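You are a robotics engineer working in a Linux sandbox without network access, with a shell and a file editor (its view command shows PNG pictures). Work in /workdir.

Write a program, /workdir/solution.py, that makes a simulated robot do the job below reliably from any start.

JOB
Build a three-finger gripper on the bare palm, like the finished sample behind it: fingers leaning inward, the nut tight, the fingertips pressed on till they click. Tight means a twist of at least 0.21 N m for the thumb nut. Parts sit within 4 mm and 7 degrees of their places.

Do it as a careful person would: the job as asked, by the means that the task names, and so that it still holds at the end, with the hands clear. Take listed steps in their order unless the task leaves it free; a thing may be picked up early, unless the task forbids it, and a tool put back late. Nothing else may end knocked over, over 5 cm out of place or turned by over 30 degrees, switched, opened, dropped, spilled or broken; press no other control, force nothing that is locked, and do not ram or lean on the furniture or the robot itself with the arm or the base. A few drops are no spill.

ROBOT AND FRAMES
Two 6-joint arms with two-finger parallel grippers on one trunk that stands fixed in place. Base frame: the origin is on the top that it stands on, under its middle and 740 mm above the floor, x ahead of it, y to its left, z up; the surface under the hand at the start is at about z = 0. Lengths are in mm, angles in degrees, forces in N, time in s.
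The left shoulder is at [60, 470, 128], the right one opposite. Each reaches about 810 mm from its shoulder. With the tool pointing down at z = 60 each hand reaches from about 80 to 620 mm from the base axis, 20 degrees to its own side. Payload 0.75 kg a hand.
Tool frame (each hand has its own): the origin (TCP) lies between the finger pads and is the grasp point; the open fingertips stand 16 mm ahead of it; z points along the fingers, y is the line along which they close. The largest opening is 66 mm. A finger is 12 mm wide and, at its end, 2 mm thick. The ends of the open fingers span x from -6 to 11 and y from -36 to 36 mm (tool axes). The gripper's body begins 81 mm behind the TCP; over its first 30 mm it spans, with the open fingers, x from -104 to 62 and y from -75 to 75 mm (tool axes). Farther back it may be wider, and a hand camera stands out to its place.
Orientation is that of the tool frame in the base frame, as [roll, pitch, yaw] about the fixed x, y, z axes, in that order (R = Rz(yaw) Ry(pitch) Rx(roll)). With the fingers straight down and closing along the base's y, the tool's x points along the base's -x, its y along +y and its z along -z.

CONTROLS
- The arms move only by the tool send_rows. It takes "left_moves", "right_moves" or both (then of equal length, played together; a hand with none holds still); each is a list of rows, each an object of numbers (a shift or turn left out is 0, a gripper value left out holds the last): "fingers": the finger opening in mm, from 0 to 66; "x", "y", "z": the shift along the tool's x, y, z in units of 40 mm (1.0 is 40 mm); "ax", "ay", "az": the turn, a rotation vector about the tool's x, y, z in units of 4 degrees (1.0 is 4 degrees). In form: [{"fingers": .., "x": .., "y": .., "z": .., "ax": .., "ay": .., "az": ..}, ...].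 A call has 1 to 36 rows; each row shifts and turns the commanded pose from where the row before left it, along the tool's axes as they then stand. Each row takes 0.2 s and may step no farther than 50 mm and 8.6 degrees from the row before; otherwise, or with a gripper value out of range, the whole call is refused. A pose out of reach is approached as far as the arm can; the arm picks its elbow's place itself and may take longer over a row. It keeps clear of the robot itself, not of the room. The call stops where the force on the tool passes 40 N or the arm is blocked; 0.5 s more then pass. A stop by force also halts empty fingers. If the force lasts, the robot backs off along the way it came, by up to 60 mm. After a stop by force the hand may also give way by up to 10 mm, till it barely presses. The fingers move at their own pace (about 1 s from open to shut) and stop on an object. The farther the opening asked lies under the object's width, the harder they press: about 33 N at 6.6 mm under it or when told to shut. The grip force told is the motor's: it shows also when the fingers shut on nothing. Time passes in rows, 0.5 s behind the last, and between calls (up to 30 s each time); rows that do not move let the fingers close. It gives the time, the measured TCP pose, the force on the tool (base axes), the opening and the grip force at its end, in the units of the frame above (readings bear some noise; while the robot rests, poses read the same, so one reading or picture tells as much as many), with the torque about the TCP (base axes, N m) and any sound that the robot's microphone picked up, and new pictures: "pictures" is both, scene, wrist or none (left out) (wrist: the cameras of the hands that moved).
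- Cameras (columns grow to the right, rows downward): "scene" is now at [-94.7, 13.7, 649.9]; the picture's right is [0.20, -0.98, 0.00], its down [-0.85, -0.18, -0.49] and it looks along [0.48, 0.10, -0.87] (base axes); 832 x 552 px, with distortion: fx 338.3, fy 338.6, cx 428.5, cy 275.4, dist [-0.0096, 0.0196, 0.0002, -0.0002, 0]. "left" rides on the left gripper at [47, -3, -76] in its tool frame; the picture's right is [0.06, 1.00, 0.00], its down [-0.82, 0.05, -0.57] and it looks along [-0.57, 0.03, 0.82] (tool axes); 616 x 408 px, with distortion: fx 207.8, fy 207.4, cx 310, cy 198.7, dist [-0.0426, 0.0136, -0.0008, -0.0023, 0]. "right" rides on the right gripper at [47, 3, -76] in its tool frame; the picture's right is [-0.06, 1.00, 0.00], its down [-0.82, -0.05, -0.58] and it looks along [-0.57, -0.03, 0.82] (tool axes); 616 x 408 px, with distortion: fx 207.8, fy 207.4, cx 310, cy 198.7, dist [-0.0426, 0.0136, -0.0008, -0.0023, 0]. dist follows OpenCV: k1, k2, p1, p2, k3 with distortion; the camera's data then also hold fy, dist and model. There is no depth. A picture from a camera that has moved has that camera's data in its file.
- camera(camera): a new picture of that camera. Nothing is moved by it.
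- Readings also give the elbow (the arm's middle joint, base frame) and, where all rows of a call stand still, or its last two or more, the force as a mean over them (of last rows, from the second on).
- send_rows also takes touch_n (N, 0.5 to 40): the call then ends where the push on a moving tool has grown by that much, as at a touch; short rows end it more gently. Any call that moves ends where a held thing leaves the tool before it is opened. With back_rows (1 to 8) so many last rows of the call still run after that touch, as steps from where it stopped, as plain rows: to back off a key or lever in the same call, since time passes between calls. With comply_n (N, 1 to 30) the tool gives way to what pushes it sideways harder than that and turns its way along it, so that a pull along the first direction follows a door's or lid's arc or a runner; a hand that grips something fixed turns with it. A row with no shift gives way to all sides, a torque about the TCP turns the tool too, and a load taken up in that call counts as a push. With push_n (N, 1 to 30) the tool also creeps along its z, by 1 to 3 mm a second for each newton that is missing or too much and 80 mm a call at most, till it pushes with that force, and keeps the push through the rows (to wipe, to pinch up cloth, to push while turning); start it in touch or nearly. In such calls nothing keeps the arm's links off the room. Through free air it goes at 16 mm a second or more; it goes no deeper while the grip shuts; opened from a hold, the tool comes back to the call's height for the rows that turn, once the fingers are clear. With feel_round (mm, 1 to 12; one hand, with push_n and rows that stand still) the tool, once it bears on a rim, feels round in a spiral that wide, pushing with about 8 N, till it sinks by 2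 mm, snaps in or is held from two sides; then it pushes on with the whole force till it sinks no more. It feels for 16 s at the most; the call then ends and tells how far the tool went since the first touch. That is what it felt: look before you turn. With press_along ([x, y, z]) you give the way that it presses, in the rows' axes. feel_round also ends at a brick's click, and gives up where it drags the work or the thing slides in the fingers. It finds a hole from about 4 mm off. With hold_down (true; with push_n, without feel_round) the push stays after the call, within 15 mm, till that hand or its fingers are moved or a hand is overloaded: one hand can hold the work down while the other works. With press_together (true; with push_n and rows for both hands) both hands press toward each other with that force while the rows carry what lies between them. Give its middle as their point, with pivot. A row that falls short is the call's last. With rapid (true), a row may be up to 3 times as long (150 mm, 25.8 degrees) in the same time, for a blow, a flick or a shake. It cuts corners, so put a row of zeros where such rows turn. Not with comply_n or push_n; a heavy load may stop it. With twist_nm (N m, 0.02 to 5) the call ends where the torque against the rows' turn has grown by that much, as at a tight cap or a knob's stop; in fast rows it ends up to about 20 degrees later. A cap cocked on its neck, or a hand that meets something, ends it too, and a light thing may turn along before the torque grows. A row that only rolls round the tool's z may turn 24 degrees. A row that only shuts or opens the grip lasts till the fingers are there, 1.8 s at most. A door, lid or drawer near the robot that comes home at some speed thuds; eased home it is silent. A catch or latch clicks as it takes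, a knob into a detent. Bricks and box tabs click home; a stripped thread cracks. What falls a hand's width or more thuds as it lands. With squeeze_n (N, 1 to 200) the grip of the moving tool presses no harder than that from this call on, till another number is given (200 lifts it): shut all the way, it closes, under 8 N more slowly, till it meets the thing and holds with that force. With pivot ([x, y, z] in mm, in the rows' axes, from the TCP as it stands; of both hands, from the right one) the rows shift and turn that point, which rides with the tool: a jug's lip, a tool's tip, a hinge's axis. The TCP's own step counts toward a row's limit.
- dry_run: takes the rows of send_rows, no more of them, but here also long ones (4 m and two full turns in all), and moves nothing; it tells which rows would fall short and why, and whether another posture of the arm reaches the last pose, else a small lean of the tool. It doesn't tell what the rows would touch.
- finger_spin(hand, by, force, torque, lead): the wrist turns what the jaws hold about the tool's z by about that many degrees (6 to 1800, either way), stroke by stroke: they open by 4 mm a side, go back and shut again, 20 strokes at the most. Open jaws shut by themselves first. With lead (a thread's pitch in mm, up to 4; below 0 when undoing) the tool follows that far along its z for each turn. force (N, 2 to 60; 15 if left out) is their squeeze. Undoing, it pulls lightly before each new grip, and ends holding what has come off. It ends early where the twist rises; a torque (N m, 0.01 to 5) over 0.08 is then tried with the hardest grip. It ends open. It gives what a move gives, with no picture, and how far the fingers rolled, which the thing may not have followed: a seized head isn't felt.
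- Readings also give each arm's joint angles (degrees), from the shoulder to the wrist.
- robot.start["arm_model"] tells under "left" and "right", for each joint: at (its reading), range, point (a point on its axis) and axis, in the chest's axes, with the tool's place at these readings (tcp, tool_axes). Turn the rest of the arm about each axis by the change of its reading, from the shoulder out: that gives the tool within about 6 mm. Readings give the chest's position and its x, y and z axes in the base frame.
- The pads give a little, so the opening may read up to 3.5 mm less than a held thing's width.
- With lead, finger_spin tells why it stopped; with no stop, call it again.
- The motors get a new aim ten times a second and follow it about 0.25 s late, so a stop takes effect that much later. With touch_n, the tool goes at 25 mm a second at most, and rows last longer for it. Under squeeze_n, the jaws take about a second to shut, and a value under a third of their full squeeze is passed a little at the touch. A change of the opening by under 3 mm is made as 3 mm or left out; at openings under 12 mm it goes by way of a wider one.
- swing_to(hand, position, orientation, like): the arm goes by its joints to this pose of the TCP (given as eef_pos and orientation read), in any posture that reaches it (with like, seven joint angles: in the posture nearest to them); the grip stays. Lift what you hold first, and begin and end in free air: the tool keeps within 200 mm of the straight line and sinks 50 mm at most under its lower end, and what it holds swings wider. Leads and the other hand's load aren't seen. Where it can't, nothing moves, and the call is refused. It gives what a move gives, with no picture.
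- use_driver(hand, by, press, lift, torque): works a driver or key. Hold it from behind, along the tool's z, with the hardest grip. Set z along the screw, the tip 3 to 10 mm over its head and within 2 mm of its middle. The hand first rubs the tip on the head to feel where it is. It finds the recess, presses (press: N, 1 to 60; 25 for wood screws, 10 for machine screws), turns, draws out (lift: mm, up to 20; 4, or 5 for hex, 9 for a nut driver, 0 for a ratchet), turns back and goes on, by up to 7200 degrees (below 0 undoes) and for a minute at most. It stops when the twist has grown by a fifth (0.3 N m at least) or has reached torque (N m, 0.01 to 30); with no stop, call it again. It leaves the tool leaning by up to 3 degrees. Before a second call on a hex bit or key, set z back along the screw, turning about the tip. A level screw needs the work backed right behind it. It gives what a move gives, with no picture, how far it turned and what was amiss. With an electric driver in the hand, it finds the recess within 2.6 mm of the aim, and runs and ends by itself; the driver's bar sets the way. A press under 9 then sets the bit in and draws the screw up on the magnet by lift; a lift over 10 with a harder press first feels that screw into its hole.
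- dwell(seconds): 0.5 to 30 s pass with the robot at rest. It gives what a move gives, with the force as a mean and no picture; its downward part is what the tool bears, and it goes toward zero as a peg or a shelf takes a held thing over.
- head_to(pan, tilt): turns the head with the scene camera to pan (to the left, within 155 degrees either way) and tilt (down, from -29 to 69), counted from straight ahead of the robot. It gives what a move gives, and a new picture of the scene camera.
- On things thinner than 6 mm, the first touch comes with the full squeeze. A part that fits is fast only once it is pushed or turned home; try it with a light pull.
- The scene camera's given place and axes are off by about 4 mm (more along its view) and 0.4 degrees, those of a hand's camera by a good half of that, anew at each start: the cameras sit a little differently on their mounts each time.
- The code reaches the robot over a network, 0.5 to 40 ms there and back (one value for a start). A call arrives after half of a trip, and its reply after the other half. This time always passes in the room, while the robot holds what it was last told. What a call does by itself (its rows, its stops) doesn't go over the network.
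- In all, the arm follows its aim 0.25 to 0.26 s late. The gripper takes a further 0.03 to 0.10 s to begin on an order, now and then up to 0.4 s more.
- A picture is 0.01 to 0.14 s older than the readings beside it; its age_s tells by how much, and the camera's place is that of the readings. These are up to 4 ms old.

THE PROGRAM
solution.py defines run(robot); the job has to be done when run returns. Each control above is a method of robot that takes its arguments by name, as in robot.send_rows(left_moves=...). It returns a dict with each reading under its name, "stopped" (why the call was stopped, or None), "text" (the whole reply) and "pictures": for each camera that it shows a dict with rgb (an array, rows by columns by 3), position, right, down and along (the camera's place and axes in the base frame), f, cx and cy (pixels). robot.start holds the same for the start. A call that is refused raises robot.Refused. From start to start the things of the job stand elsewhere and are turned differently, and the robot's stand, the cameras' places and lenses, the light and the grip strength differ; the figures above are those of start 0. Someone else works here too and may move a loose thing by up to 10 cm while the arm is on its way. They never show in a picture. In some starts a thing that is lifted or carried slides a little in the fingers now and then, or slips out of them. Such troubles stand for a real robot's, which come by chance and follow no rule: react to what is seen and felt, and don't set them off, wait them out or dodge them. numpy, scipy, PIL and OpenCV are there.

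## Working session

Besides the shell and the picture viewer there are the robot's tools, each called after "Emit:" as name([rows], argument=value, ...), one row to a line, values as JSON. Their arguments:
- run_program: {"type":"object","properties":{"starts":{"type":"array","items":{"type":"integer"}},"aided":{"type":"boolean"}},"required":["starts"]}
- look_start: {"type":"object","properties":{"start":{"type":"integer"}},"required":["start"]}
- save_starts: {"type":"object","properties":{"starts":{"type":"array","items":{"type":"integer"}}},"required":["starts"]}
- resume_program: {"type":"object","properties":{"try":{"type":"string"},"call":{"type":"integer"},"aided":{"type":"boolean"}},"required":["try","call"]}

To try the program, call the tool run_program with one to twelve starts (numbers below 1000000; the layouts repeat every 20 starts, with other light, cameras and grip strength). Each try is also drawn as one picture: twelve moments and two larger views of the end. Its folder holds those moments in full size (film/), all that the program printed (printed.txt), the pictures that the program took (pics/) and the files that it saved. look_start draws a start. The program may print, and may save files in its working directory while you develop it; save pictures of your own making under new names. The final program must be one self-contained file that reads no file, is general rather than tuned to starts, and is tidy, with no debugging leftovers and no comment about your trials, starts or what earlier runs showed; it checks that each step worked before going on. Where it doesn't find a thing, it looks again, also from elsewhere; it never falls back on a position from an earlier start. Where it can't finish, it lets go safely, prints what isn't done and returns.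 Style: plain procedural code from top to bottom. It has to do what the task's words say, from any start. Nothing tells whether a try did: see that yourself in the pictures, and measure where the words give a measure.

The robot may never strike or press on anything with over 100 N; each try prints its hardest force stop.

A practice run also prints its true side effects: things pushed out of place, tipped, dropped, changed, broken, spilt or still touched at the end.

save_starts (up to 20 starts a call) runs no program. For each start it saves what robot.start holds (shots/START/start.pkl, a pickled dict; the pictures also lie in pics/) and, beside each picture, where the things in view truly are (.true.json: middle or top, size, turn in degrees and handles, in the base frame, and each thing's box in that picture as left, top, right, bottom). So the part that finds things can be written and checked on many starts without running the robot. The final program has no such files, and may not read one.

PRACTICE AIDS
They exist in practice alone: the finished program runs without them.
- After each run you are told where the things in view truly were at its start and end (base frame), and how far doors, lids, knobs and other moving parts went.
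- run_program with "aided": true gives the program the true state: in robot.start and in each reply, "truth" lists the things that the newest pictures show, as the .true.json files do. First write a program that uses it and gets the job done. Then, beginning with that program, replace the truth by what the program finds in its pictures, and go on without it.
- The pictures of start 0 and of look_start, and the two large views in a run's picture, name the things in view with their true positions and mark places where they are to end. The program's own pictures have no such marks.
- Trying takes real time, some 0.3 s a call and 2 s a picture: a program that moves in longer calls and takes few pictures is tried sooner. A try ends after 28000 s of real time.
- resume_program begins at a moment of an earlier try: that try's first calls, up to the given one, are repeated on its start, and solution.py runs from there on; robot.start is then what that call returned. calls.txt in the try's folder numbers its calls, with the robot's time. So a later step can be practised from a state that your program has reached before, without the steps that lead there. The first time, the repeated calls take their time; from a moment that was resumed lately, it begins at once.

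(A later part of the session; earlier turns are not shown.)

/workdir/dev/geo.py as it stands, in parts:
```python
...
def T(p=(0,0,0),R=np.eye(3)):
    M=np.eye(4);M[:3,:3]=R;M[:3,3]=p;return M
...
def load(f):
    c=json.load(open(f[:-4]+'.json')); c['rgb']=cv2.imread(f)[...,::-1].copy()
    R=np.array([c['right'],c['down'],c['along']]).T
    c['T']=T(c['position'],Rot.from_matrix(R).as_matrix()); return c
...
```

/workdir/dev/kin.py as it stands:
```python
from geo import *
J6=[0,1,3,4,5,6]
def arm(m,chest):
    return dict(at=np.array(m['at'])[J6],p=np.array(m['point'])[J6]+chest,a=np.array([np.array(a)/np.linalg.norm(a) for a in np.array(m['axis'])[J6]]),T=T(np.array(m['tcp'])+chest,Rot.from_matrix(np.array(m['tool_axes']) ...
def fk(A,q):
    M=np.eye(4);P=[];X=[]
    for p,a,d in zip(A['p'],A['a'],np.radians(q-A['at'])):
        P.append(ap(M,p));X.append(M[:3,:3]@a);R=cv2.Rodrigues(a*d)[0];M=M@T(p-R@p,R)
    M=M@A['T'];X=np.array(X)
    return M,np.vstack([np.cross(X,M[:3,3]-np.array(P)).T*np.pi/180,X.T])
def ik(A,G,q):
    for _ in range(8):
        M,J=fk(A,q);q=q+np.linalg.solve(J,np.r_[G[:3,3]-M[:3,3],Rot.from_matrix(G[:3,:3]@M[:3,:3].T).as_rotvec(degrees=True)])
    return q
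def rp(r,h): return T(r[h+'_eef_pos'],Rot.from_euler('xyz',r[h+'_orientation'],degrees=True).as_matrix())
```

```bash
cd /workdir/dev && export OMP_NUM_THREADS=1 OPENBLAS_NUM_THREADS=1 && python3 - <<'EOF'
from kin import *
import pickle
np.set_printoptions(suppress=True,precision=2,linewidth=200)
for run in ('006_start4','006_start14','006_start3','005_start6'):
  L=pickle.load(open(f'../runs/{run}/log.pkl','rb'));s=L[0]['r']
  for h in ('right','left'):
    A=arm(s['arm_model'][h],np.array(s['chest position']));D=[];Q=[];G=[]
    for l in L[1:]:
        if l.get('h')==h and 'cmd' in l:
            r=l['r']
            if 'out of reach' in r['text']: break
            q=ik(A,rp(r,h),np.array(r[h+'_joint angles'])[J6]);D.append(ik(A,T(*l['cmd']),q)-q);Q.append(q)
    D=np.array(D)[1:];dQ=np.diff(Q,axis=0)
    f=lambda m,j:('%5.2f±%.2f'%(np.mean(D[m,j]),np.std(D[m,j])) if m.sum() else '     -    ')
    print(run,h[0],'|'.join(f(dQ[:,j]>.7,j)+' '+f(dQ[:,j]<-.7,j) for j in range(6)))
    if run=='006_start4' and h=='right': print(np.c_[np.array(Q)[1:,1:3],dQ[:,1:3],D[:,1:3]][8:])
EOF
```

```text
006_start4 r -0.00±0.10 -0.23±0.19| 0.29±0.50 -1.36±0.62| 0.52±0.43 -0.36±0.35| 0.54±0.17  0.28±0.15| 0.06±0.27 -0.44±0.34| 0.21±0.20 -0.49±0.14
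[[ -0.04 110.46 -17.09  24.55  -1.38   0.19]
 [ 14.84  78.22  14.89 -32.24   0.55  -0.48]
 [  7.37  89.07  -7.48  10.85  -1.82   1.02]
 [  5.49  98.36  -1.88   9.29  -1.12   0.42]
 [ 20.75  83.32  15.27 -15.04   0.38  -0.16]
 [ 13.65  82.46  -7.1   -0.87  -0.89  -0.49]
 [  6.28  92.72  -7.38  10.27  -1.59   0.58]
 [ 18.1   82.79  11.82  -9.94   0.53  -0.76]
 [ 20.02  77.27   1.92  -5.52  -1.03   0.5 ]
 [ 11.31  89.13  -8.71  11.86  -1.89   0.92]
 [ 11.4   83.74   0.09  -5.39   0.14  -0.09]
 [ 13.27  83.51   1.87  -0.23   0.47   0.68]
 [ 19.14  71.47   5.87 -12.04   0.48  -0.32]
 [  9.36  99.47  -9.78  28.    -1.65   0.83]
 [  9.15  99.58  -0.21   0.11  -1.16  -0.5 ]
 [  9.15  99.89   0.     0.31  -1.33   0.65]
 [  7.95 102.12  -1.21   2.22  -1.49   0.64]
 [  7.89  99.26  -0.06  -2.86   0.72  -0.65]
 [  8.14  98.95   0.25  -0.3    0.62  -0.18]
 [  7.51 102.71  -0.63   3.76  -1.56   0.73]
 [  7.36 100.63  -0.15  -2.08   0.1   -0.52]
 [  7.4  100.45   0.04  -0.18   0.27   0.09]
 [  7.4  100.81  -0.     0.36  -0.02   0.57]
 [  7.4  100.2    0.    -0.61   0.04   0.17]
 [-21.76 108.02 -29.16   7.82   0.36  -0.54]]
006_start4 l -0.41±0.00  0.14±0.50| 1.42±0.00  0.61±0.72|-0.66±0.54 -0.54±0.00|-0.23±0.69  0.08±0.00| 0.27±0.06  0.44±0.00| 0.35±0.00  0.29±0.48
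006_start14 r  0.11±0.09 -0.13±0.13|-0.22±1.02 -1.77±0.70| 0.64±0.54  0.19±0.71| 0.55±0.15  0.18±0.27|-0.18±0.27 -0.52±0.36| 0.25±0.16 -0.40±0.24
006_start14 l  0.08±0.02  0.35±0.55| 0.69±0.37  0.40±1.05|-0.31±0.36 -0.42±0.76|-0.11±0.54  0.08±0.00| 0.36±0.41  0.04±0.00| 0.40±0.00  0.14±0.58
006_start3 r  0.13±0.11 -0.17±0.15| 0.25±0.46 -1.46±0.41| 0.54±0.44 -0.21±0.44| 0.35±0.16 -0.04±0.23|-0.03±0.26 -0.42±0.24| 0.21±0.21 -0.53±0.21
006_start3 l -0.35±0.22 -0.04±0.07| 0.59±0.58  0.26±0.78|-0.57±0.60  0.05±0.55| 0.59±0.16  0.05±0.00| 0.03±0.23  0.77±0.00| 0.30±0.00 -0.27±0.27
005_start6 r  0.20±0.09  0.11±0.20| 0.64±0.19 -1.29±0.26| 0.32±0.44 -0.36±0.23| 0.16±0.16 -0.11±0.11| 0.35±0.18 -0.23±0.20| 0.29±0.21 -0.13±0.25
005_start6 l  0.18±0.00  0.34±0.00| 0.75±0.00 -0.77±0.00|-0.52±0.00 -0.60±0.00|     -          -    | 0.39±0.00 -0.23±0.00| 0.16±0.00  0.21±0.00
```

```bash
mkdir -p /workdir/src && cd /workdir/src && cat > a_base.py <<'EOF'
"""Builds the three-finger gripper on the bare palm: knuckles, clamp plate, nut, fingers, tips.

Lengths are in mm, angles in degrees, forces in N. A pose is a 4 x 4 matrix, in the base frame
unless its name says otherwise. A part's frame has its origin at the middle of its foot, z up and,
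once it is mounted, x pointing away from the palm's stud.
"""
import itertools
from types import SimpleNamespace as Record

import cv2
import numpy as np
from numpy.linalg import inv, norm
from scipy.spatial import ConvexHull
from scipy.spatial.transform import Rotation


class Trouble(Exception):
    """A step did not work; the message says what was seen or felt."""


# ---------------------------------------------------------------- poses

def shift(x=0.0, y=0.0, z=0.0):
    pose = np.eye(4)
    pose[:3, 3] = x, y, z
    return pose


def turn(axis, degrees):
    i, j = {"x": (1, 2), "y": (2, 0), "z": (0, 1)}[axis]
    pose = np.eye(4)
    pose[i, i] = pose[j, j] = np.cos(np.radians(degrees))
    pose[j, i] = np.sin(np.radians(degrees))
    pose[i, j] = -pose[j, i]
    return pose


def from_step(step):
    """The pose given by a shift and a rotation vector."""
    pose = shift(*step[:3])
    pose[:3, :3] = cv2.Rodrigues(np.radians(np.asarray(step[3:], float)))[0]
    return pose


def to_step(pose):
    return np.r_[pose[:3, 3], Rotation.from_matrix(pose[:3, :3]).as_rotvec(degrees=True)]


def place(pose, points):
    return np.asarray(points, float) @ pose[:3, :3].T + pose[:3, 3]


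def angle_between(a, b):
    return np.degrees(np.arccos(np.clip(a @ b / (norm(a) * norm(b)), -1, 1)))


def heading(vector):
    return np.degrees(np.arctan2(vector[1], vector[0]))


EOF
cat > b_shapes.py <<'EOF'
# ---------------------------------------------------------------- shapes

def block(x0, x1, half_y, z0, z1):
    corners = ((x0, -half_y), (x1, -half_y), (x1, half_y), (x0, half_y))
    return np.array([[x, y, z] for z in (z0, z1) for x, y in corners], float)


def ring(radius, z, count=24, x=0.0):
    """Edge samples (point, direction) round a level circle."""
    a = np.linspace(0, 2 * np.pi, count, endpoint=False)
    return np.c_[x + radius * np.cos(a), radius * np.sin(a), np.full(count, z), -np.sin(a), np.cos(a), 0 * a]


def lathe(*profile, x=0.0):
    """Corners of a convex round body with the profile (radius, z), ..."""
    return np.vstack([ring(radius, z, 20, x)[:, :3] for radius, z in profile])


def line(a, b, spacing=2.5):
    """Edge samples along a straight edge."""
    a, b = np.array(a, float), np.array(b, float)
    count = max(1, int(norm(b - a) / spacing))
    along = (np.arange(count)[:, None] + 1) / (count + 1)
    return np.c_[a + along * (b - a), np.tile((b - a) / norm(b - a), (count, 1))]


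def outline(corners, spacing=2.5):
    return np.vstack([line(a, b, spacing) for a, b in zip(corners, np.roll(corners, -1, axis=0))])


def prism_edges(corners, spacing=2.5):
    low, high = np.split(corners, 2)
    return np.vstack([outline(low, spacing), outline(high, spacing)] + [line(a, b, spacing) for a, b in zip(low, high)])


def planes_of(corners):
    return np.unique(np.round(ConvexHull(corners).equations, 5), axis=0)


def make_shape(solids, edges=(), rounds=(), spacing=5.0):
    """A body made of convex solids. Rounds are cylinders (radius, z0, z1, x) whose flanks show as edges."""
    planes = [planes_of(solid) for solid in solids]
    skin = list(solids)
    for solid, sides in zip(solids, planes):
        axes = [np.linspace(a, b, int((b - a) / spacing) + 2) for a, b in zip(solid.min(0), solid.max(0))]
        grid = np.stack(np.meshgrid(*axes), -1).reshape(-1, 3)
        depth = (grid @ sides[:, :3].T + sides[:, 3]).max(1)
        skin.append(grid[(depth < 0.01) & (depth > -0.8 * spacing)])
    corners = np.vstack(solids)
    middle = (corners.min(0) + corners.max(0)) / 2
    return Record(solids=solids, planes=planes, edges=np.vstack([np.zeros((0, 6)), *edges]), rounds=rounds,
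                  skin=np.vstack(skin), corners=corners, middle=middle, radius=norm(corners - middle, axis=1).max())


PALM_TOP = 58.5
STUD_TOP = 96.0
PEG_X = -12.0


def palm_shape():
    half = [(19.2, 8.05), (35.3, 8.05), (35.3, 13.1), (61.7, 13.1)]
    pocket = [[x, -y, PALM_TOP] for x, y in half] + [[x, y, PALM_TOP] for x, y in half[::-1]]
    edges = [ring(69, PALM_TOP, 110), ring(69, PALM_TOP - 11.5, 40)]
    edges += [outline(place(turn("z", a), pocket), 3.2) for a in (0, 120, 240)]
    solids = [lathe((69, 38), (69, PALM_TOP)), lathe((52, 0), (52, 38)), lathe((4, PALM_TOP), (4, STUD_TOP))]
    return make_shape(solids, edges, [(4, PALM_TOP, STUD_TOP - 2, 0)], 7)


def knuckle_shape():
    body, toe = block(-12.1, 12.1, 12, 0, 37.8), block(-28.2, -11, 6.9, 0, 11.3)
    toe_edges = prism_edges(toe)
    edges = [prism_edges(body), toe_edges[toe_edges[:, 0] < -13], outline(block(-7.9, 7.9, 6, 0, 37.8)[4:], 2)]
    return make_shape([body, toe], edges)


def finger_shape():
    def sides(z, inset=0.0):
        rise = max(0.0, z - 24.8) / 65.4
        return -12.2 - 7.0 * rise + inset, 12.0 - 17.6 * rise - inset

    def face(y, heights, inset=0.0):
        return [[sides(z, inset)[0], y, z] for z in heights] + [[sides(z, inset)[1], y, z] for z in heights[::-1]]

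    half = 8.2
    tenon, foot = block(-6.8, 6.8, 4.8, 0, 19), block(*sides(18), half, 18, 24.8)
    blade = np.array(face(-half, (24.8, 90.2)) + face(half, (24.8, 90.2)))
    tenon_edges = prism_edges(tenon)
    edges = [tenon_edges[tenon_edges[:, 2] < 17], ring(4, 98, 12, PEG_X)]
    edges += [outline(np.array(face(y, (18, 24.8, 90.2))), 3) for y in (-half, half)]
    edges += [line([x, -half, z], [x, half, z]) for z in (18, 90.2) for x in sides(z)]
    edges += [outline(np.array(face(y, (z, z + 7.45), 2.75)), 4) for y in (-half, half) for z in 25.2 + 10.5 * np.arange(5)]
    return make_shape([tenon, foot, blade, lathe((4, 90), (4, 98), x=PEG_X)], edges, [(4, 90.2, 97, PEG_X)])


SHAPES = {
    "palm": palm_shape(),
    "knuckle": knuckle_shape(),
    "finger": finger_shape(),
    "plate": make_shape([lathe((29, 0), (29, 5.4)), lathe((11.9, 5), (11.9, 22))],
                        [ring(29, 5.4, 60), ring(11.9, 22, 28), ring(11.9, 5.4, 28), ring(4.6, 22, 16)],
                        [(11.9, 5.4, 22, 0)]),
    "nut": make_shape([lathe((14.8, 5), (14.8, 15)), lathe((7.5, 0), (7.5, 6))],
                      [ring(14.8, 15, 40), ring(14.8, 5, 40), ring(4.9, 15, 16)], [(14.8, 5, 15, 0)]),
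    "tip": make_shape([lathe((11, 0), (11, 20), (9, 25), (4, 27))], [ring(11, 0, 40)], [(11, 0, 20, 0)]),
    "holder": make_shape([block(-85, 85, 28, 0, 24)], [prism_edges(block(-85, 85, 28, 0, 24), 6)], spacing=8),
    "sample": make_shape([block(-80, 80, 80, 0, 45), lathe((72, 45), (72, 130), (52, 230))], spacing=15),
    "mast": make_shape([lathe((58, 0), (58, 14)), block(-36, 36, 36, 0, 70), block(-22, 22, 22, 0, 600)], spacing=12),
}

# One jaw, with y counted outward from its gripping face, and the rest of the hand.
JAW = np.array([[x, y, z] for z, xs, ys in ((16.5, (-1.6, 8.2), (0, 2.2)), (-14, (-12.5, 14.5), (1.5, 15)),
                                            (-44, (-25, 28), (4, 27)), (-81, (-24, 26), (6, 27)))
                for x in xs for y in ys], float)
JAW_EDGES = np.vstack([line((8.2, 0, 16), (-1.6, 0, 16), 1.5), line((-2.5, 0.25, 13.5), (-19, 4.8, -32), 2),
                       line((8.5, 2.8, 14.5), (13.7, 13.8, -11.3), 2)])
HAND = [block(-30, 30, 78, -125, -81), block(-106, 0, 26, -135, -81), block(20, 64, 12, -95, -64),
        block(-35, 35, 35, -225, -110)]


EOF
cat > c_arm.py <<'EOF'
# ---------------------------------------------------------------- arms

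# Width of the band in which a joint's friction holds it against its motor, shoulder to wrist.
STICKY = np.array([0.22, 1.7, 0.85, 0.3, 0.45, 0.5])
DOWN = turn("y", 180)


def make_arm(robot, side):
    start = robot.start
    model = start["arm_model"][side]
    points = np.array(model["point"], float)
    shoulder, elbow, wrist = points[1], points[3], points[5]
    arm = Record(robot=robot, side=side, bias=np.zeros(6), slack=np.zeros(6), held=None,
                 shoulder=np.array(start["chest position"]) + shoulder @ np.array(start["chest axes"]),
                 lengths=(norm(elbow - shoulder), norm(wrist - elbow), norm(model["tcp"] - wrist)))
    take_readings(arm, start)
    arm.aim = arm.read
    real = [0, 1, 3, 4, 5, 6]
    zero = (arm.q - np.array(model["at"])[real]) * [0, 1, 1, 0, 1, 0]
    arm.low, arm.high = np.array(model["range"], float)[real].T + zero
    arm.low[[2, 4]] = 12, 12
    arm.mount = inv(arm.read) @ camera_pose(start["pictures"][side])
    return arm


def links(arm, q):
    """Elbow, wrist and tool pose at the joint angles q."""
    elbow = shift(*arm.shoulder) @ turn("z", q[0]) @ turn("y", q[1]) @ shift(z=arm.lengths[0])
    wrist = elbow @ turn("y", q[2]) @ shift(z=arm.lengths[1])
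    tool = wrist @ turn("z", q[3]) @ turn("y", q[4]) @ turn("z", q[5]) @ shift(z=arm.lengths[2])
    return elbow[:3, 3], wrist[:3, 3], tool


def joints(arm, tool):
    """Joint angles, elbow up, for a tool pose; the elbow is straight where that is too far off."""
    upper, fore, hand = arm.lengths
    reach = tool[:3, 3] - hand * tool[:3, 2] - arm.shoulder
    bend = np.arccos(np.clip((reach @ reach - upper ** 2 - fore ** 2) / (2 * upper * fore), -1, 1))
    lean = np.arctan2(norm(reach[:2]), reach[2]) - np.arctan2(fore * np.sin(bend), upper + fore * np.cos(bend))
    rest = (turn("z", heading(reach)) @ turn("y", np.degrees(lean + bend))).T @ tool
    pitch = np.arccos(np.clip(rest[2, 2], -1, 1))
    return np.r_[heading(reach), np.degrees([lean, bend]), heading(rest[:2, 2]), np.degrees(pitch),
                 heading((-rest[2, 0], rest[2, 1]))]


def room_in_joints(arm, tool):
    """How far the nearest joint is from its end at that tool pose."""
    q = joints(arm, tool)
    return min((q - arm.low).min(), (arm.high - q).min())


def tool_pose(arm):
    """Where the tool truly is: the readings, corrected by the joints' calibration."""
    return links(arm, arm.q + arm.bias)[2]


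def take_readings(arm, reply):
    arm.read = shift(*reply[arm.side + "_eef_pos"])
    arm.read[:3, :3] = Rotation.from_euler("xyz", reply[arm.side + "_orientation"], degrees=True).as_matrix()
    arm.q = joints(arm, arm.read)
    arm.opening = reply[arm.side + "_opening"]
    arm.force = np.array(reply[arm.side + "_contact_force"])
    return reply


def forget_aim(arm):
    """After a call that steered the arm itself, the command is known only to be near the tool."""
    arm.aim, arm.slack = arm.read, np.zeros(6)


def send(arm, aims, **options):
    """Commands the tool through these poses, one a row."""
    for first in range(0, len(aims), 36):
        rows, before, aimed = [], arm.q, joints(arm, arm.aim)
        for aim in aims[first:first + 36]:
            step = to_step(inv(arm.aim) @ aim) / [40, 40, 40, 4, 4, 4]
            rows.append(dict(zip(("x", "y", "z", "ax", "ay", "az"), step.tolist())))
            arm.aim = aim
        reply = take_readings(arm, arm.robot.send_rows(**{arm.side + "_moves": rows}, **options))
        if reply["stopped"] or "out of reach" in reply["text"]:
            forget_aim(arm)
            raise Trouble(f"the {arm.side} arm stopped short: {reply['stopped'] or 'out of reach'}")
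        arm.slack = np.clip(arm.slack + joints(arm, arm.aim) - aimed - (arm.q - before), -STICKY / 2, STICKY / 2)
    return reply


def move_joints(arm, goals, pace=30.0):
    """Moves through these true joint angles, taking up the friction where a joint turns back."""
    aimed, q, slack, aims = joints(arm, arm.aim), arm.q + arm.bias, arm.slack, []
    for goal in goals:
        change = goal - q
        wanted = slack + (np.sign(change) * STICKY / 2 - slack) * np.clip(abs(change) / (0.05 + 0.06 * STICKY), 0, 1) ** 2
        aimed = aimed + wanted - slack
        path = [links(arm, aimed + change * t)[2] for t in np.linspace(0, 1, 9)]
        steps = abs(np.array([to_step(inv(a) @ b) for a, b in zip(path, path[1:])]))
        count = int(8 * max(norm(steps[:, :3], axis=1).max() / pace, norm(steps[:, 3:], axis=1).max() / 5.5)) + 1
        aims += [links(arm, aimed + change * (i + 1) / count)[2] for i in range(count)]
        aimed, q, slack = aimed + change, goal, wanted
    return send(arm, aims)


def move_straight(arm, goal, pace=15.0):
    now = tool_pose(arm)
    step = to_step(inv(now) @ goal)
    count = int(norm(step[:3]) / 25) + 1
    return move_joints(arm, [joints(arm, now @ from_step(step * (i + 1) / count)) for i in range(count)], pace)


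def settle(arm, goal, across=0.4, along=1.5, tries=6):
    """Brings the tool to the goal, to within the given level and upright distances."""
    for _ in range(tries):
        move_straight(arm, goal)
        now = tool_pose(arm)
        miss = now[:3, 3] - goal[:3, 3]
        if norm(miss[:2]) < across and abs(miss[2]) < along and norm(to_step(inv(now) @ goal)[3:]) < 0.4 + across:
            return True
    return False


def set_jaws(arm, opening, **options):
    return take_readings(arm, arm.robot.send_rows(**{arm.side + "_moves": [{"fingers": float(opening)}]}, **options))


def camera_pose(picture):
    pose = shift(*picture["position"])
    pose[:3, :3] = Rotation.from_matrix(np.c_[picture["right"], picture["down"], picture["along"]]).as_matrix()
    return pose


EOF
cat > /workdir/dev/mk.sh <<'EOF'
#!/bin/bash
# usage: mk.sh experiment.py  (core sources + experiment -> solution.py)
cd /workdir; cat src/[a-y]_*.py "$@" > solution.py; python3 -m py_compile solution.py && wc -l solution.py
EOF
chmod +x /workdir/dev/mk.sh
cat > /workdir/dev/x_servo.py <<'EOF'
def run(robot):
    import pickle
    np.set_printoptions(suppress=True,precision=2,linewidth=200)
    out=open('out.txt','w')
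    def P(*a): print(*a,file=out,flush=True)
    arms={s:make_arm(robot,s) for s in ('left','right')}
    for s,a in arms.items():
        P(a.shoulder,a.lengths,a.low,a.high,a.q)
        y=a.shoulder[1]
        move_joints(a,[joints(a,shift(310,y,280)@DOWN)])
    r=robot.head_to(pan=0,tilt=64); P(r.keys())
    rng=np.random.default_rng(0)
    for s,a in arms.items():
        sg=np.sign(a.shoulder[1])
        for k in range(5):
            G=shift(rng.uniform(180,330),sg*rng.uniform(0,120),rng.uniform(150,180))@turn('z',rng.uniform(-60,60)-sg*50)@DOWN
            move_joints(a,[joints(a,shift(z=30)@G)])
            e=[tool_pose(a)[:3,3]-G[:3,3]-[0,0,30]]
            for i in range(4):
                move_straight(a,G); e.append(tool_pose(a)[:3,3]-G[:3,3])
            P(s,'servo',*np.round(e,1),to_step(inv(G)@tool_pose(a))[3:])
            e=[]
            for dz in (6,11,15,19,23):
                move_straight(a,shift(z=-dz)@G); e.append(tool_pose(a)[:3,3]-G[:3,3]+[0,0,dz])
            take_readings(a,robot.dwell(seconds=2)); e.append(tool_pose(a)[:3,3]-G[:3,3]+[0,0,dz])
            P(s,'  desc',*np.round(e,1))
        move_joints(a,[joints(a,shift(310,a.shoulder[1],280)@DOWN)])
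    a=arms['left']
    r=robot.send_rows(left_moves=[{}],pictures='wrist'); P(r['pictures'].keys(),r['clock'])
    set_jaws(a,0); set_jaws(a,0)
    G=shift(60,130,25)@turn('z',-90)@DOWN
    G=shift(330,30,28)@turn('z',-60)@DOWN
    move_joints(a,[joints(a,shift(z=150)@G)]); settle(a,G)
    log=[]
    for i in range(16):
        send(a,[shift(z=-5)@a.aim]); r=take_readings(a,robot.dwell(seconds=0.6))
        P('press',a.aim[:3,3],a.read[:3,3],a.force,r['left_moment'],joints(a,a.aim)-a.q)
        log.append((a.aim,a.read,a.force,r['left_moment']))
        if a.force[2]>28: break
    move_straight(a,shift(z=60)@G); settle(a,G); 
    for n in (8,24):
        r=take_readings(a,robot.send_rows(left_moves=[{}]*15,push_n=n)); P(n,a.read[:3,3],a.force,r['stopped'],[l for l in r['text'].split('\n') if not l.startswith(('left_','right_','chest','head'))])
        r=take_readings(a,robot.dwell(seconds=1)); P(a.read[:3,3],a.force)
    forget_aim(a)
    for i in range(5):
        send(a,[shift(z=10)@a.aim]); P(a.aim[:3,3],a.read[:3,3],a.force)
    move_straight(a,shift(z=150)@G)
    pickle.dump((log,a.shoulder,a.lengths),open('log.pkl','wb'))
EOF
/workdir/dev/mk.sh dev/x_servo.py
```

```text
356 solution.py
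```

Emit:
run_program(starts=[12], aided=true)

```text
start 12: the program ran to its end; ended at 191 s after 160 calls; force stops 0; side effects: none; picture: runs/007_start12/film.png
truly, at the start (base frame, mm): gripper palm middle [275.0, -131.0, 48.0], turned -61.0 degrees; clamp plate middle [143.0, 47.0, 11.0], turned 1.0 degrees; knuckle middle [82.0, 150.0, 19.0], turned -108.0 degrees; gripper finger middle [398.0, -298.0, 55.0], turned -112.0 degrees; knuckle middle [398.0, 172.0, 19.0], turned 24.0 degrees; gripper finger middle [377.0, -349.0, 55.0], turned -112.0 degrees; knuckle middle [333.0, -3.0, 19.0], turned 171.0 degrees; gripper finger middle [357.0, -400.0, 55.0], turned -112.0 degrees; thumb nut middle [304.0, 261.0, 8.0], turned 90.0 degrees; rubber fingertip middle [261.0, -277.0, 14.0], turned -64.0 degrees; rubber fingertip middle [140.0, -272.0, 14.0], turned -116.0 degrees; rubber fingertip middle [180.0, -335.0, 14.0], turned -78.0 degrees; calculator middle [590.0, 440.0, 10.0], turned -91.0 degrees; finger holder middle [376.0, -353.0, 12.0], turned -112.0 degrees
truly, at the end (base frame, mm): gripper palm middle [275.0, -131.0, 48.0], turned -61.0 degrees; clamp plate middle [143.0, 47.0, 11.0], turned 1.0 degrees; knuckle middle [82.0, 150.0, 19.0], turned -108.0 degrees; gripper finger middle [398.0, -298.0, 55.0], turned -112.0 degrees; knuckle middle [398.0, 172.0, 19.0], turned 24.0 degrees; gripper finger middle [377.0, -349.0, 55.0], turned -112.0 degrees; knuckle middle [332.0, -6.0, 19.0], turned 171.0 degrees; gripper finger middle [357.0, -400.0, 55.0], turned -112.0 degrees; thumb nut middle [304.0, 261.0, 8.0], turned 90.0 degrees; rubber fingertip middle [261.0, -277.0, 14.0], turned -64.0 degrees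; rubber fingertip middle [140.0, -272.0, 14.0], turned -116.0 degrees; rubber fingertip middle [180.0, -335.0, 14.0], turned -78.0 degrees; finger holder middle [376.0, -353.0, 12.0], turned -112.0 degrees; safety goggles middle [590.0, -640.0, 37.0], turned -77.0 degrees
```

```bash
cd /workdir/runs/007_start12; cat out.txt | sed 's/  */ /g'
```

```text
[ 60.19 469.99 127.9 ] (np.float64(305.93471525801056), np.float64(299.97256541223896), np.float64(199.71414571832412)) [-175. -92.83 12. -175. 12. -175. ] [175. 81.17 166.83 175. 125.9 175. ] [-0.1 7.32 87.95 0.2 85.33 0.18]
[ 60.01 -470.01 127.9 ] (np.float64(305.91886179181563), np.float64(299.9728321031757), np.float64(199.70305455851195)) [-175. -92.77 12. -175. 12. -175. ] [175. 81.23 166.74 175. 125.98 175. ] [ 15.26 -10.79 76.02 0.09 115.06 15.29]
dict_keys(['stopped', 'text', 'clock', 'left_eef_pos', 'left_orientation', 'left_contact_force', 'left_moment', 'left_opening', 'left_grasp_force', 'left_joint angles', 'left_elbow', 'right_eef_pos', 'right_orientation', 'right_contact_force', 'right_moment', 'right_opening', 'right_grasp_force', 'right_joint angles', 'right_elbow', 'chest position', 'chest axes', 'head pan, tilt', 'truth', 'pictures'])
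left servo [ 2.3 2.8 -6.9] [-0. -2. -4.2] [-1.1 -1.5 -5. ] [-0.7 0.8 -2.4] [ 0.6 -0.4 0.6] [-0. -0.3 -0.12]
left desc [ 0.2 -0.3 2.5] [0.7 0.2 2.1] [-0. -0.1 0.8] [ 0.3 -1. 1.1] [-0.8 0.3 -0.9] [-0.5 0.8 -2.3]
left servo [-1.6 -0.6 -1.7] [-0.5 0.7 2.8] [-0.3 0.3 0.1] [ 0.2 0.4 -2.3] [ 0.4 1. -1.2] [-0.1 0.3 0.14]
left desc [0.7 0.2 1.3] [-0.1 0.2 -1.1] [-0.3 0.5 -2.9] [-0.5 0.3 -1.1] [-0.7 0.2 -3.6] [-1. 0.7 -4.7]
left servo [-0.6 -1.1 -3.4] [-0.6 -0.2 2.9] [-1.1 1.1 -2.5] [-0.7 1.5 -1. ] [-0.2 0.9 -0.1] [-0.1 0.1 0.03]
left desc [ 0.2 -0.5 1.3] [-0. -0. -0.9] [ 0.2 -0.4 -1. ] [ 0.6 -0.9 -0.8] [ 0.3 -0.4 -1.2] [ 0.1 0.1 -1.6]
left servo [ 0.1 -1.8 -3.8] [ 0.6 -2. -8.8] [-0.5 -0.2 -0.6] [0.6 0.5 1.6] [1. 1.2 2.7] [ 0.1 -0.1 -0.02]
left desc [ 0.3 -0.4 -2.1] [-1.2 0.2 -1.9] [ 0.8 -1. 1.9] [ 0.8 1. -2.9] [ 0.7 0.9 -4.7] [ 0.3 1.1 -5.6]
left servo [-1.9 -0.8 1. ] [-0.3 1.4 2.8] [0.6 0.6 2.4] [ 0.5 0. -0.5] [-0.1 -1.1 -0.4] [-0. 0.4 0.12]
left desc [ 0.6 -1. -0.8] [ 0.2 -0.3 -0.9] [ 0.2 0.1 -2.6] [-0.6 0.4 -1.4] [1.5 0.3 1.5] [1.4 0.4 1. ]
right servo [ 0.7 1.1 -10.3] [-0.7 2.4 -7.6] [ 1.5 0.8 -6.6] [ 0.5 -0.2 0.9] [-0.1 -0.4 1.8] [-0.1 -0.4 -0.04]
right desc [-0. -1.2 1.5] [ 0.2 -0.5 2.7] [-0.1 -0.5 -0. ] [ 0.3 0.4 -0.1] [0.9 0.2 0.6] [ 0.7 -0.3 -0.5]
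right servo [-0.1 0.7 -1.6] [ 0.2 0.5 -2.9] [ 0.5 -0.3 -3.6] [-0.6 -0.5 -1.3] [-0.4 0.4 1.7] [ 0.2 -0.1 0. ]
right desc [-0.8 0.3 -1.1] [-0.8 0. -0.7] [ 1.4 -0.8 -0.1] [ 1.9 -0.4 1.6] [0.5 0.8 1.6] [0.4 0.5 0.5]
right servo [-0.6 1.8 -4. ] [0.4 1.3 2.3] [0.1 0.2 1.5] [ 1.5 -1.3 1.5] [ 0.3 -0.6 1.5] [-0.1 -0.3 -0.23]
right desc [-0.6 -1.2 1.7] [-0.3 -0.6 -0.5] [ 0.2 0.1 -1.9] [-0.2 0.5 0.1] [ 0.2 0.3 -0.7] [ 0.2 0.2 -1.9]
right servo [-0.2 0.5 -2.4] [-0.5 -1.6 1.4] [-0.1 -0.2 -2. ] [ 0. -0.1 -1.8] [-0.7 -0.3 -1.2] [0.2 0.2 0.43]
right desc [-0.1 1.4 2.4] [ 0.7 -0.2 -0.6] [ 0.2 -0.3 -1.9] [ 0.7 -0.9 -2. ] [-0.4 -0.1 -2.1] [-1.3 -0.9 -3.7]
right servo [-1.9 1.5 -3.9] [1. 0.5 2.4] [ 1. -0.5 -1.1] [ 1. -0.6 -1.2] [-0.5 -0.4 1.5] [-0. 0.1 0.14]
right desc [ 0. -0.4 2.5] [-0.4 -0.3 0.7] [-0.5 -0.1 -1.4] [-0.5 0. -2. ] [ 0.7 -0.8 -1.4] [ 0.7 -1.3 -2.3]
dict_keys(['left']) 136.1
press [331.16 24.2 46.28] [330.5 28.9 28.8] [ 1.8 -1.4 -0.1] [0.07, 0.06, 0.01] [ 0.13 -2.11 0.34 -0.93 -0.79 0.51]
press [331.16 24.2 41.28] [332.2 26.7 27.7] [ 2.8 -4.1 0.2] [0.09, 0.04, 0.02] [ 0.09 -1.86 0.67 -0.91 -0.57 0.48]
press [331.16 24.2 36.28] [332.3 26.5 26.1] [ 1.5 -3. 0.1] [0.09, 0.04, 0.0] [ 0.08 -1.4 0.51 -0.9 -0.48 0.48]
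press [331.16 24.2 31.28] [332.7 25.6 24.6] [ 1.3 -2.2 -0.3] [0.09, 0.06, 0.01] [ 0.13 -1. 0.49 -1. -0.35 0.58]
press [331.16 24.2 26.28] [333. 25. 23.2] [ 0.8 -2.4 0.2] [0.13, 0.06, 0.05] [ 0.13 -0.67 0.62 -1. -0.5 0.69]
press [331.16 24.2 21.28] [333.5 24.5 21.6] [ 1.7 -1.9 1.6] [0.02, 0.04, -0.03] [ 0.11 -0.28 0.58 -0.99 -0.46 0.68]
press [331.16 24.2 16.28] [333.8 24.4 18.6] [-0.1 0. 1.2] [0.09, 0.05, -0.02] [ 0.09 -0.03 0.54 -0.99 -0.46 0.66]
press [331.16 24.2 11.28] [333.9 24. 16.8] [ 0.1 1.6 10.7] [0.25, 0.11, 0.01] [ 0.1 0.14 0.87 -1. -0.97 0.69]
press [331.16 24.2 6.28] [333.9 24.1 16.8] [-3.2 2.8 17.9] [0.36, 0.22, 0.01] [ 0.09 0.77 0.74 -0.99 -1.17 0.69]
press [331.16 24.2 1.28] [333.9 24.1 16.8] [-6.6 6.7 22.2] [0.48, 0.3, 0.02] [ 0.09 1.25 0.88 -0.99 -1.69 0.7 ]
press [331.16 24.2 -3.72] [333.8 24.2 16.8] [-7.2 10.8 27.1] [0.55, 0.33, -0.01] [ 0.09 1.84 0.82 -0.99 -2.02 0.71]
press [331.16 24.2 -8.72] [333.8 24.2 16.8] [-10.2 16.1 33.6] [0.74, 0.41, 0.04] [ 0.09 2.28 1.05 -1. -2.69 0.73]
8 [331.9 27. 16.5] [-1.1 0.7 9.4] None ['clock: 177.7', "left joints allow a turn about the tool's z of: [170.0, -170.0]"]
[331.9 27. 16.5] [-0.9 2.2 10.2]
24 [331.8 27.1 16.4] [-6. 8. 24.7] None ['clock: 182.7', "left joints allow a turn about the tool's z of: [170.0, -170.0]"]
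[331.8 27.1 16.4] [-5.2 8.9 24.1]
[331.8 27.1 26.4] [331.8 27.1 16.5] [-2.5 5.2 8.7]
[331.8 27.1 36.4] [330.5 29.3 16.7] [-2.3 5. 0.2]
[331.8 27.1 46.4] [330. 29.8 21.2] [-1.9 3.9 -0.9]
[331.8 27.1 56.4] [329.8 30.3 25. ] [-1.5 2.3 -1.1]
[331.8 27.1 66.4] [328.9 31.6 29.1] [-0.6 1.3 -1.4]
```

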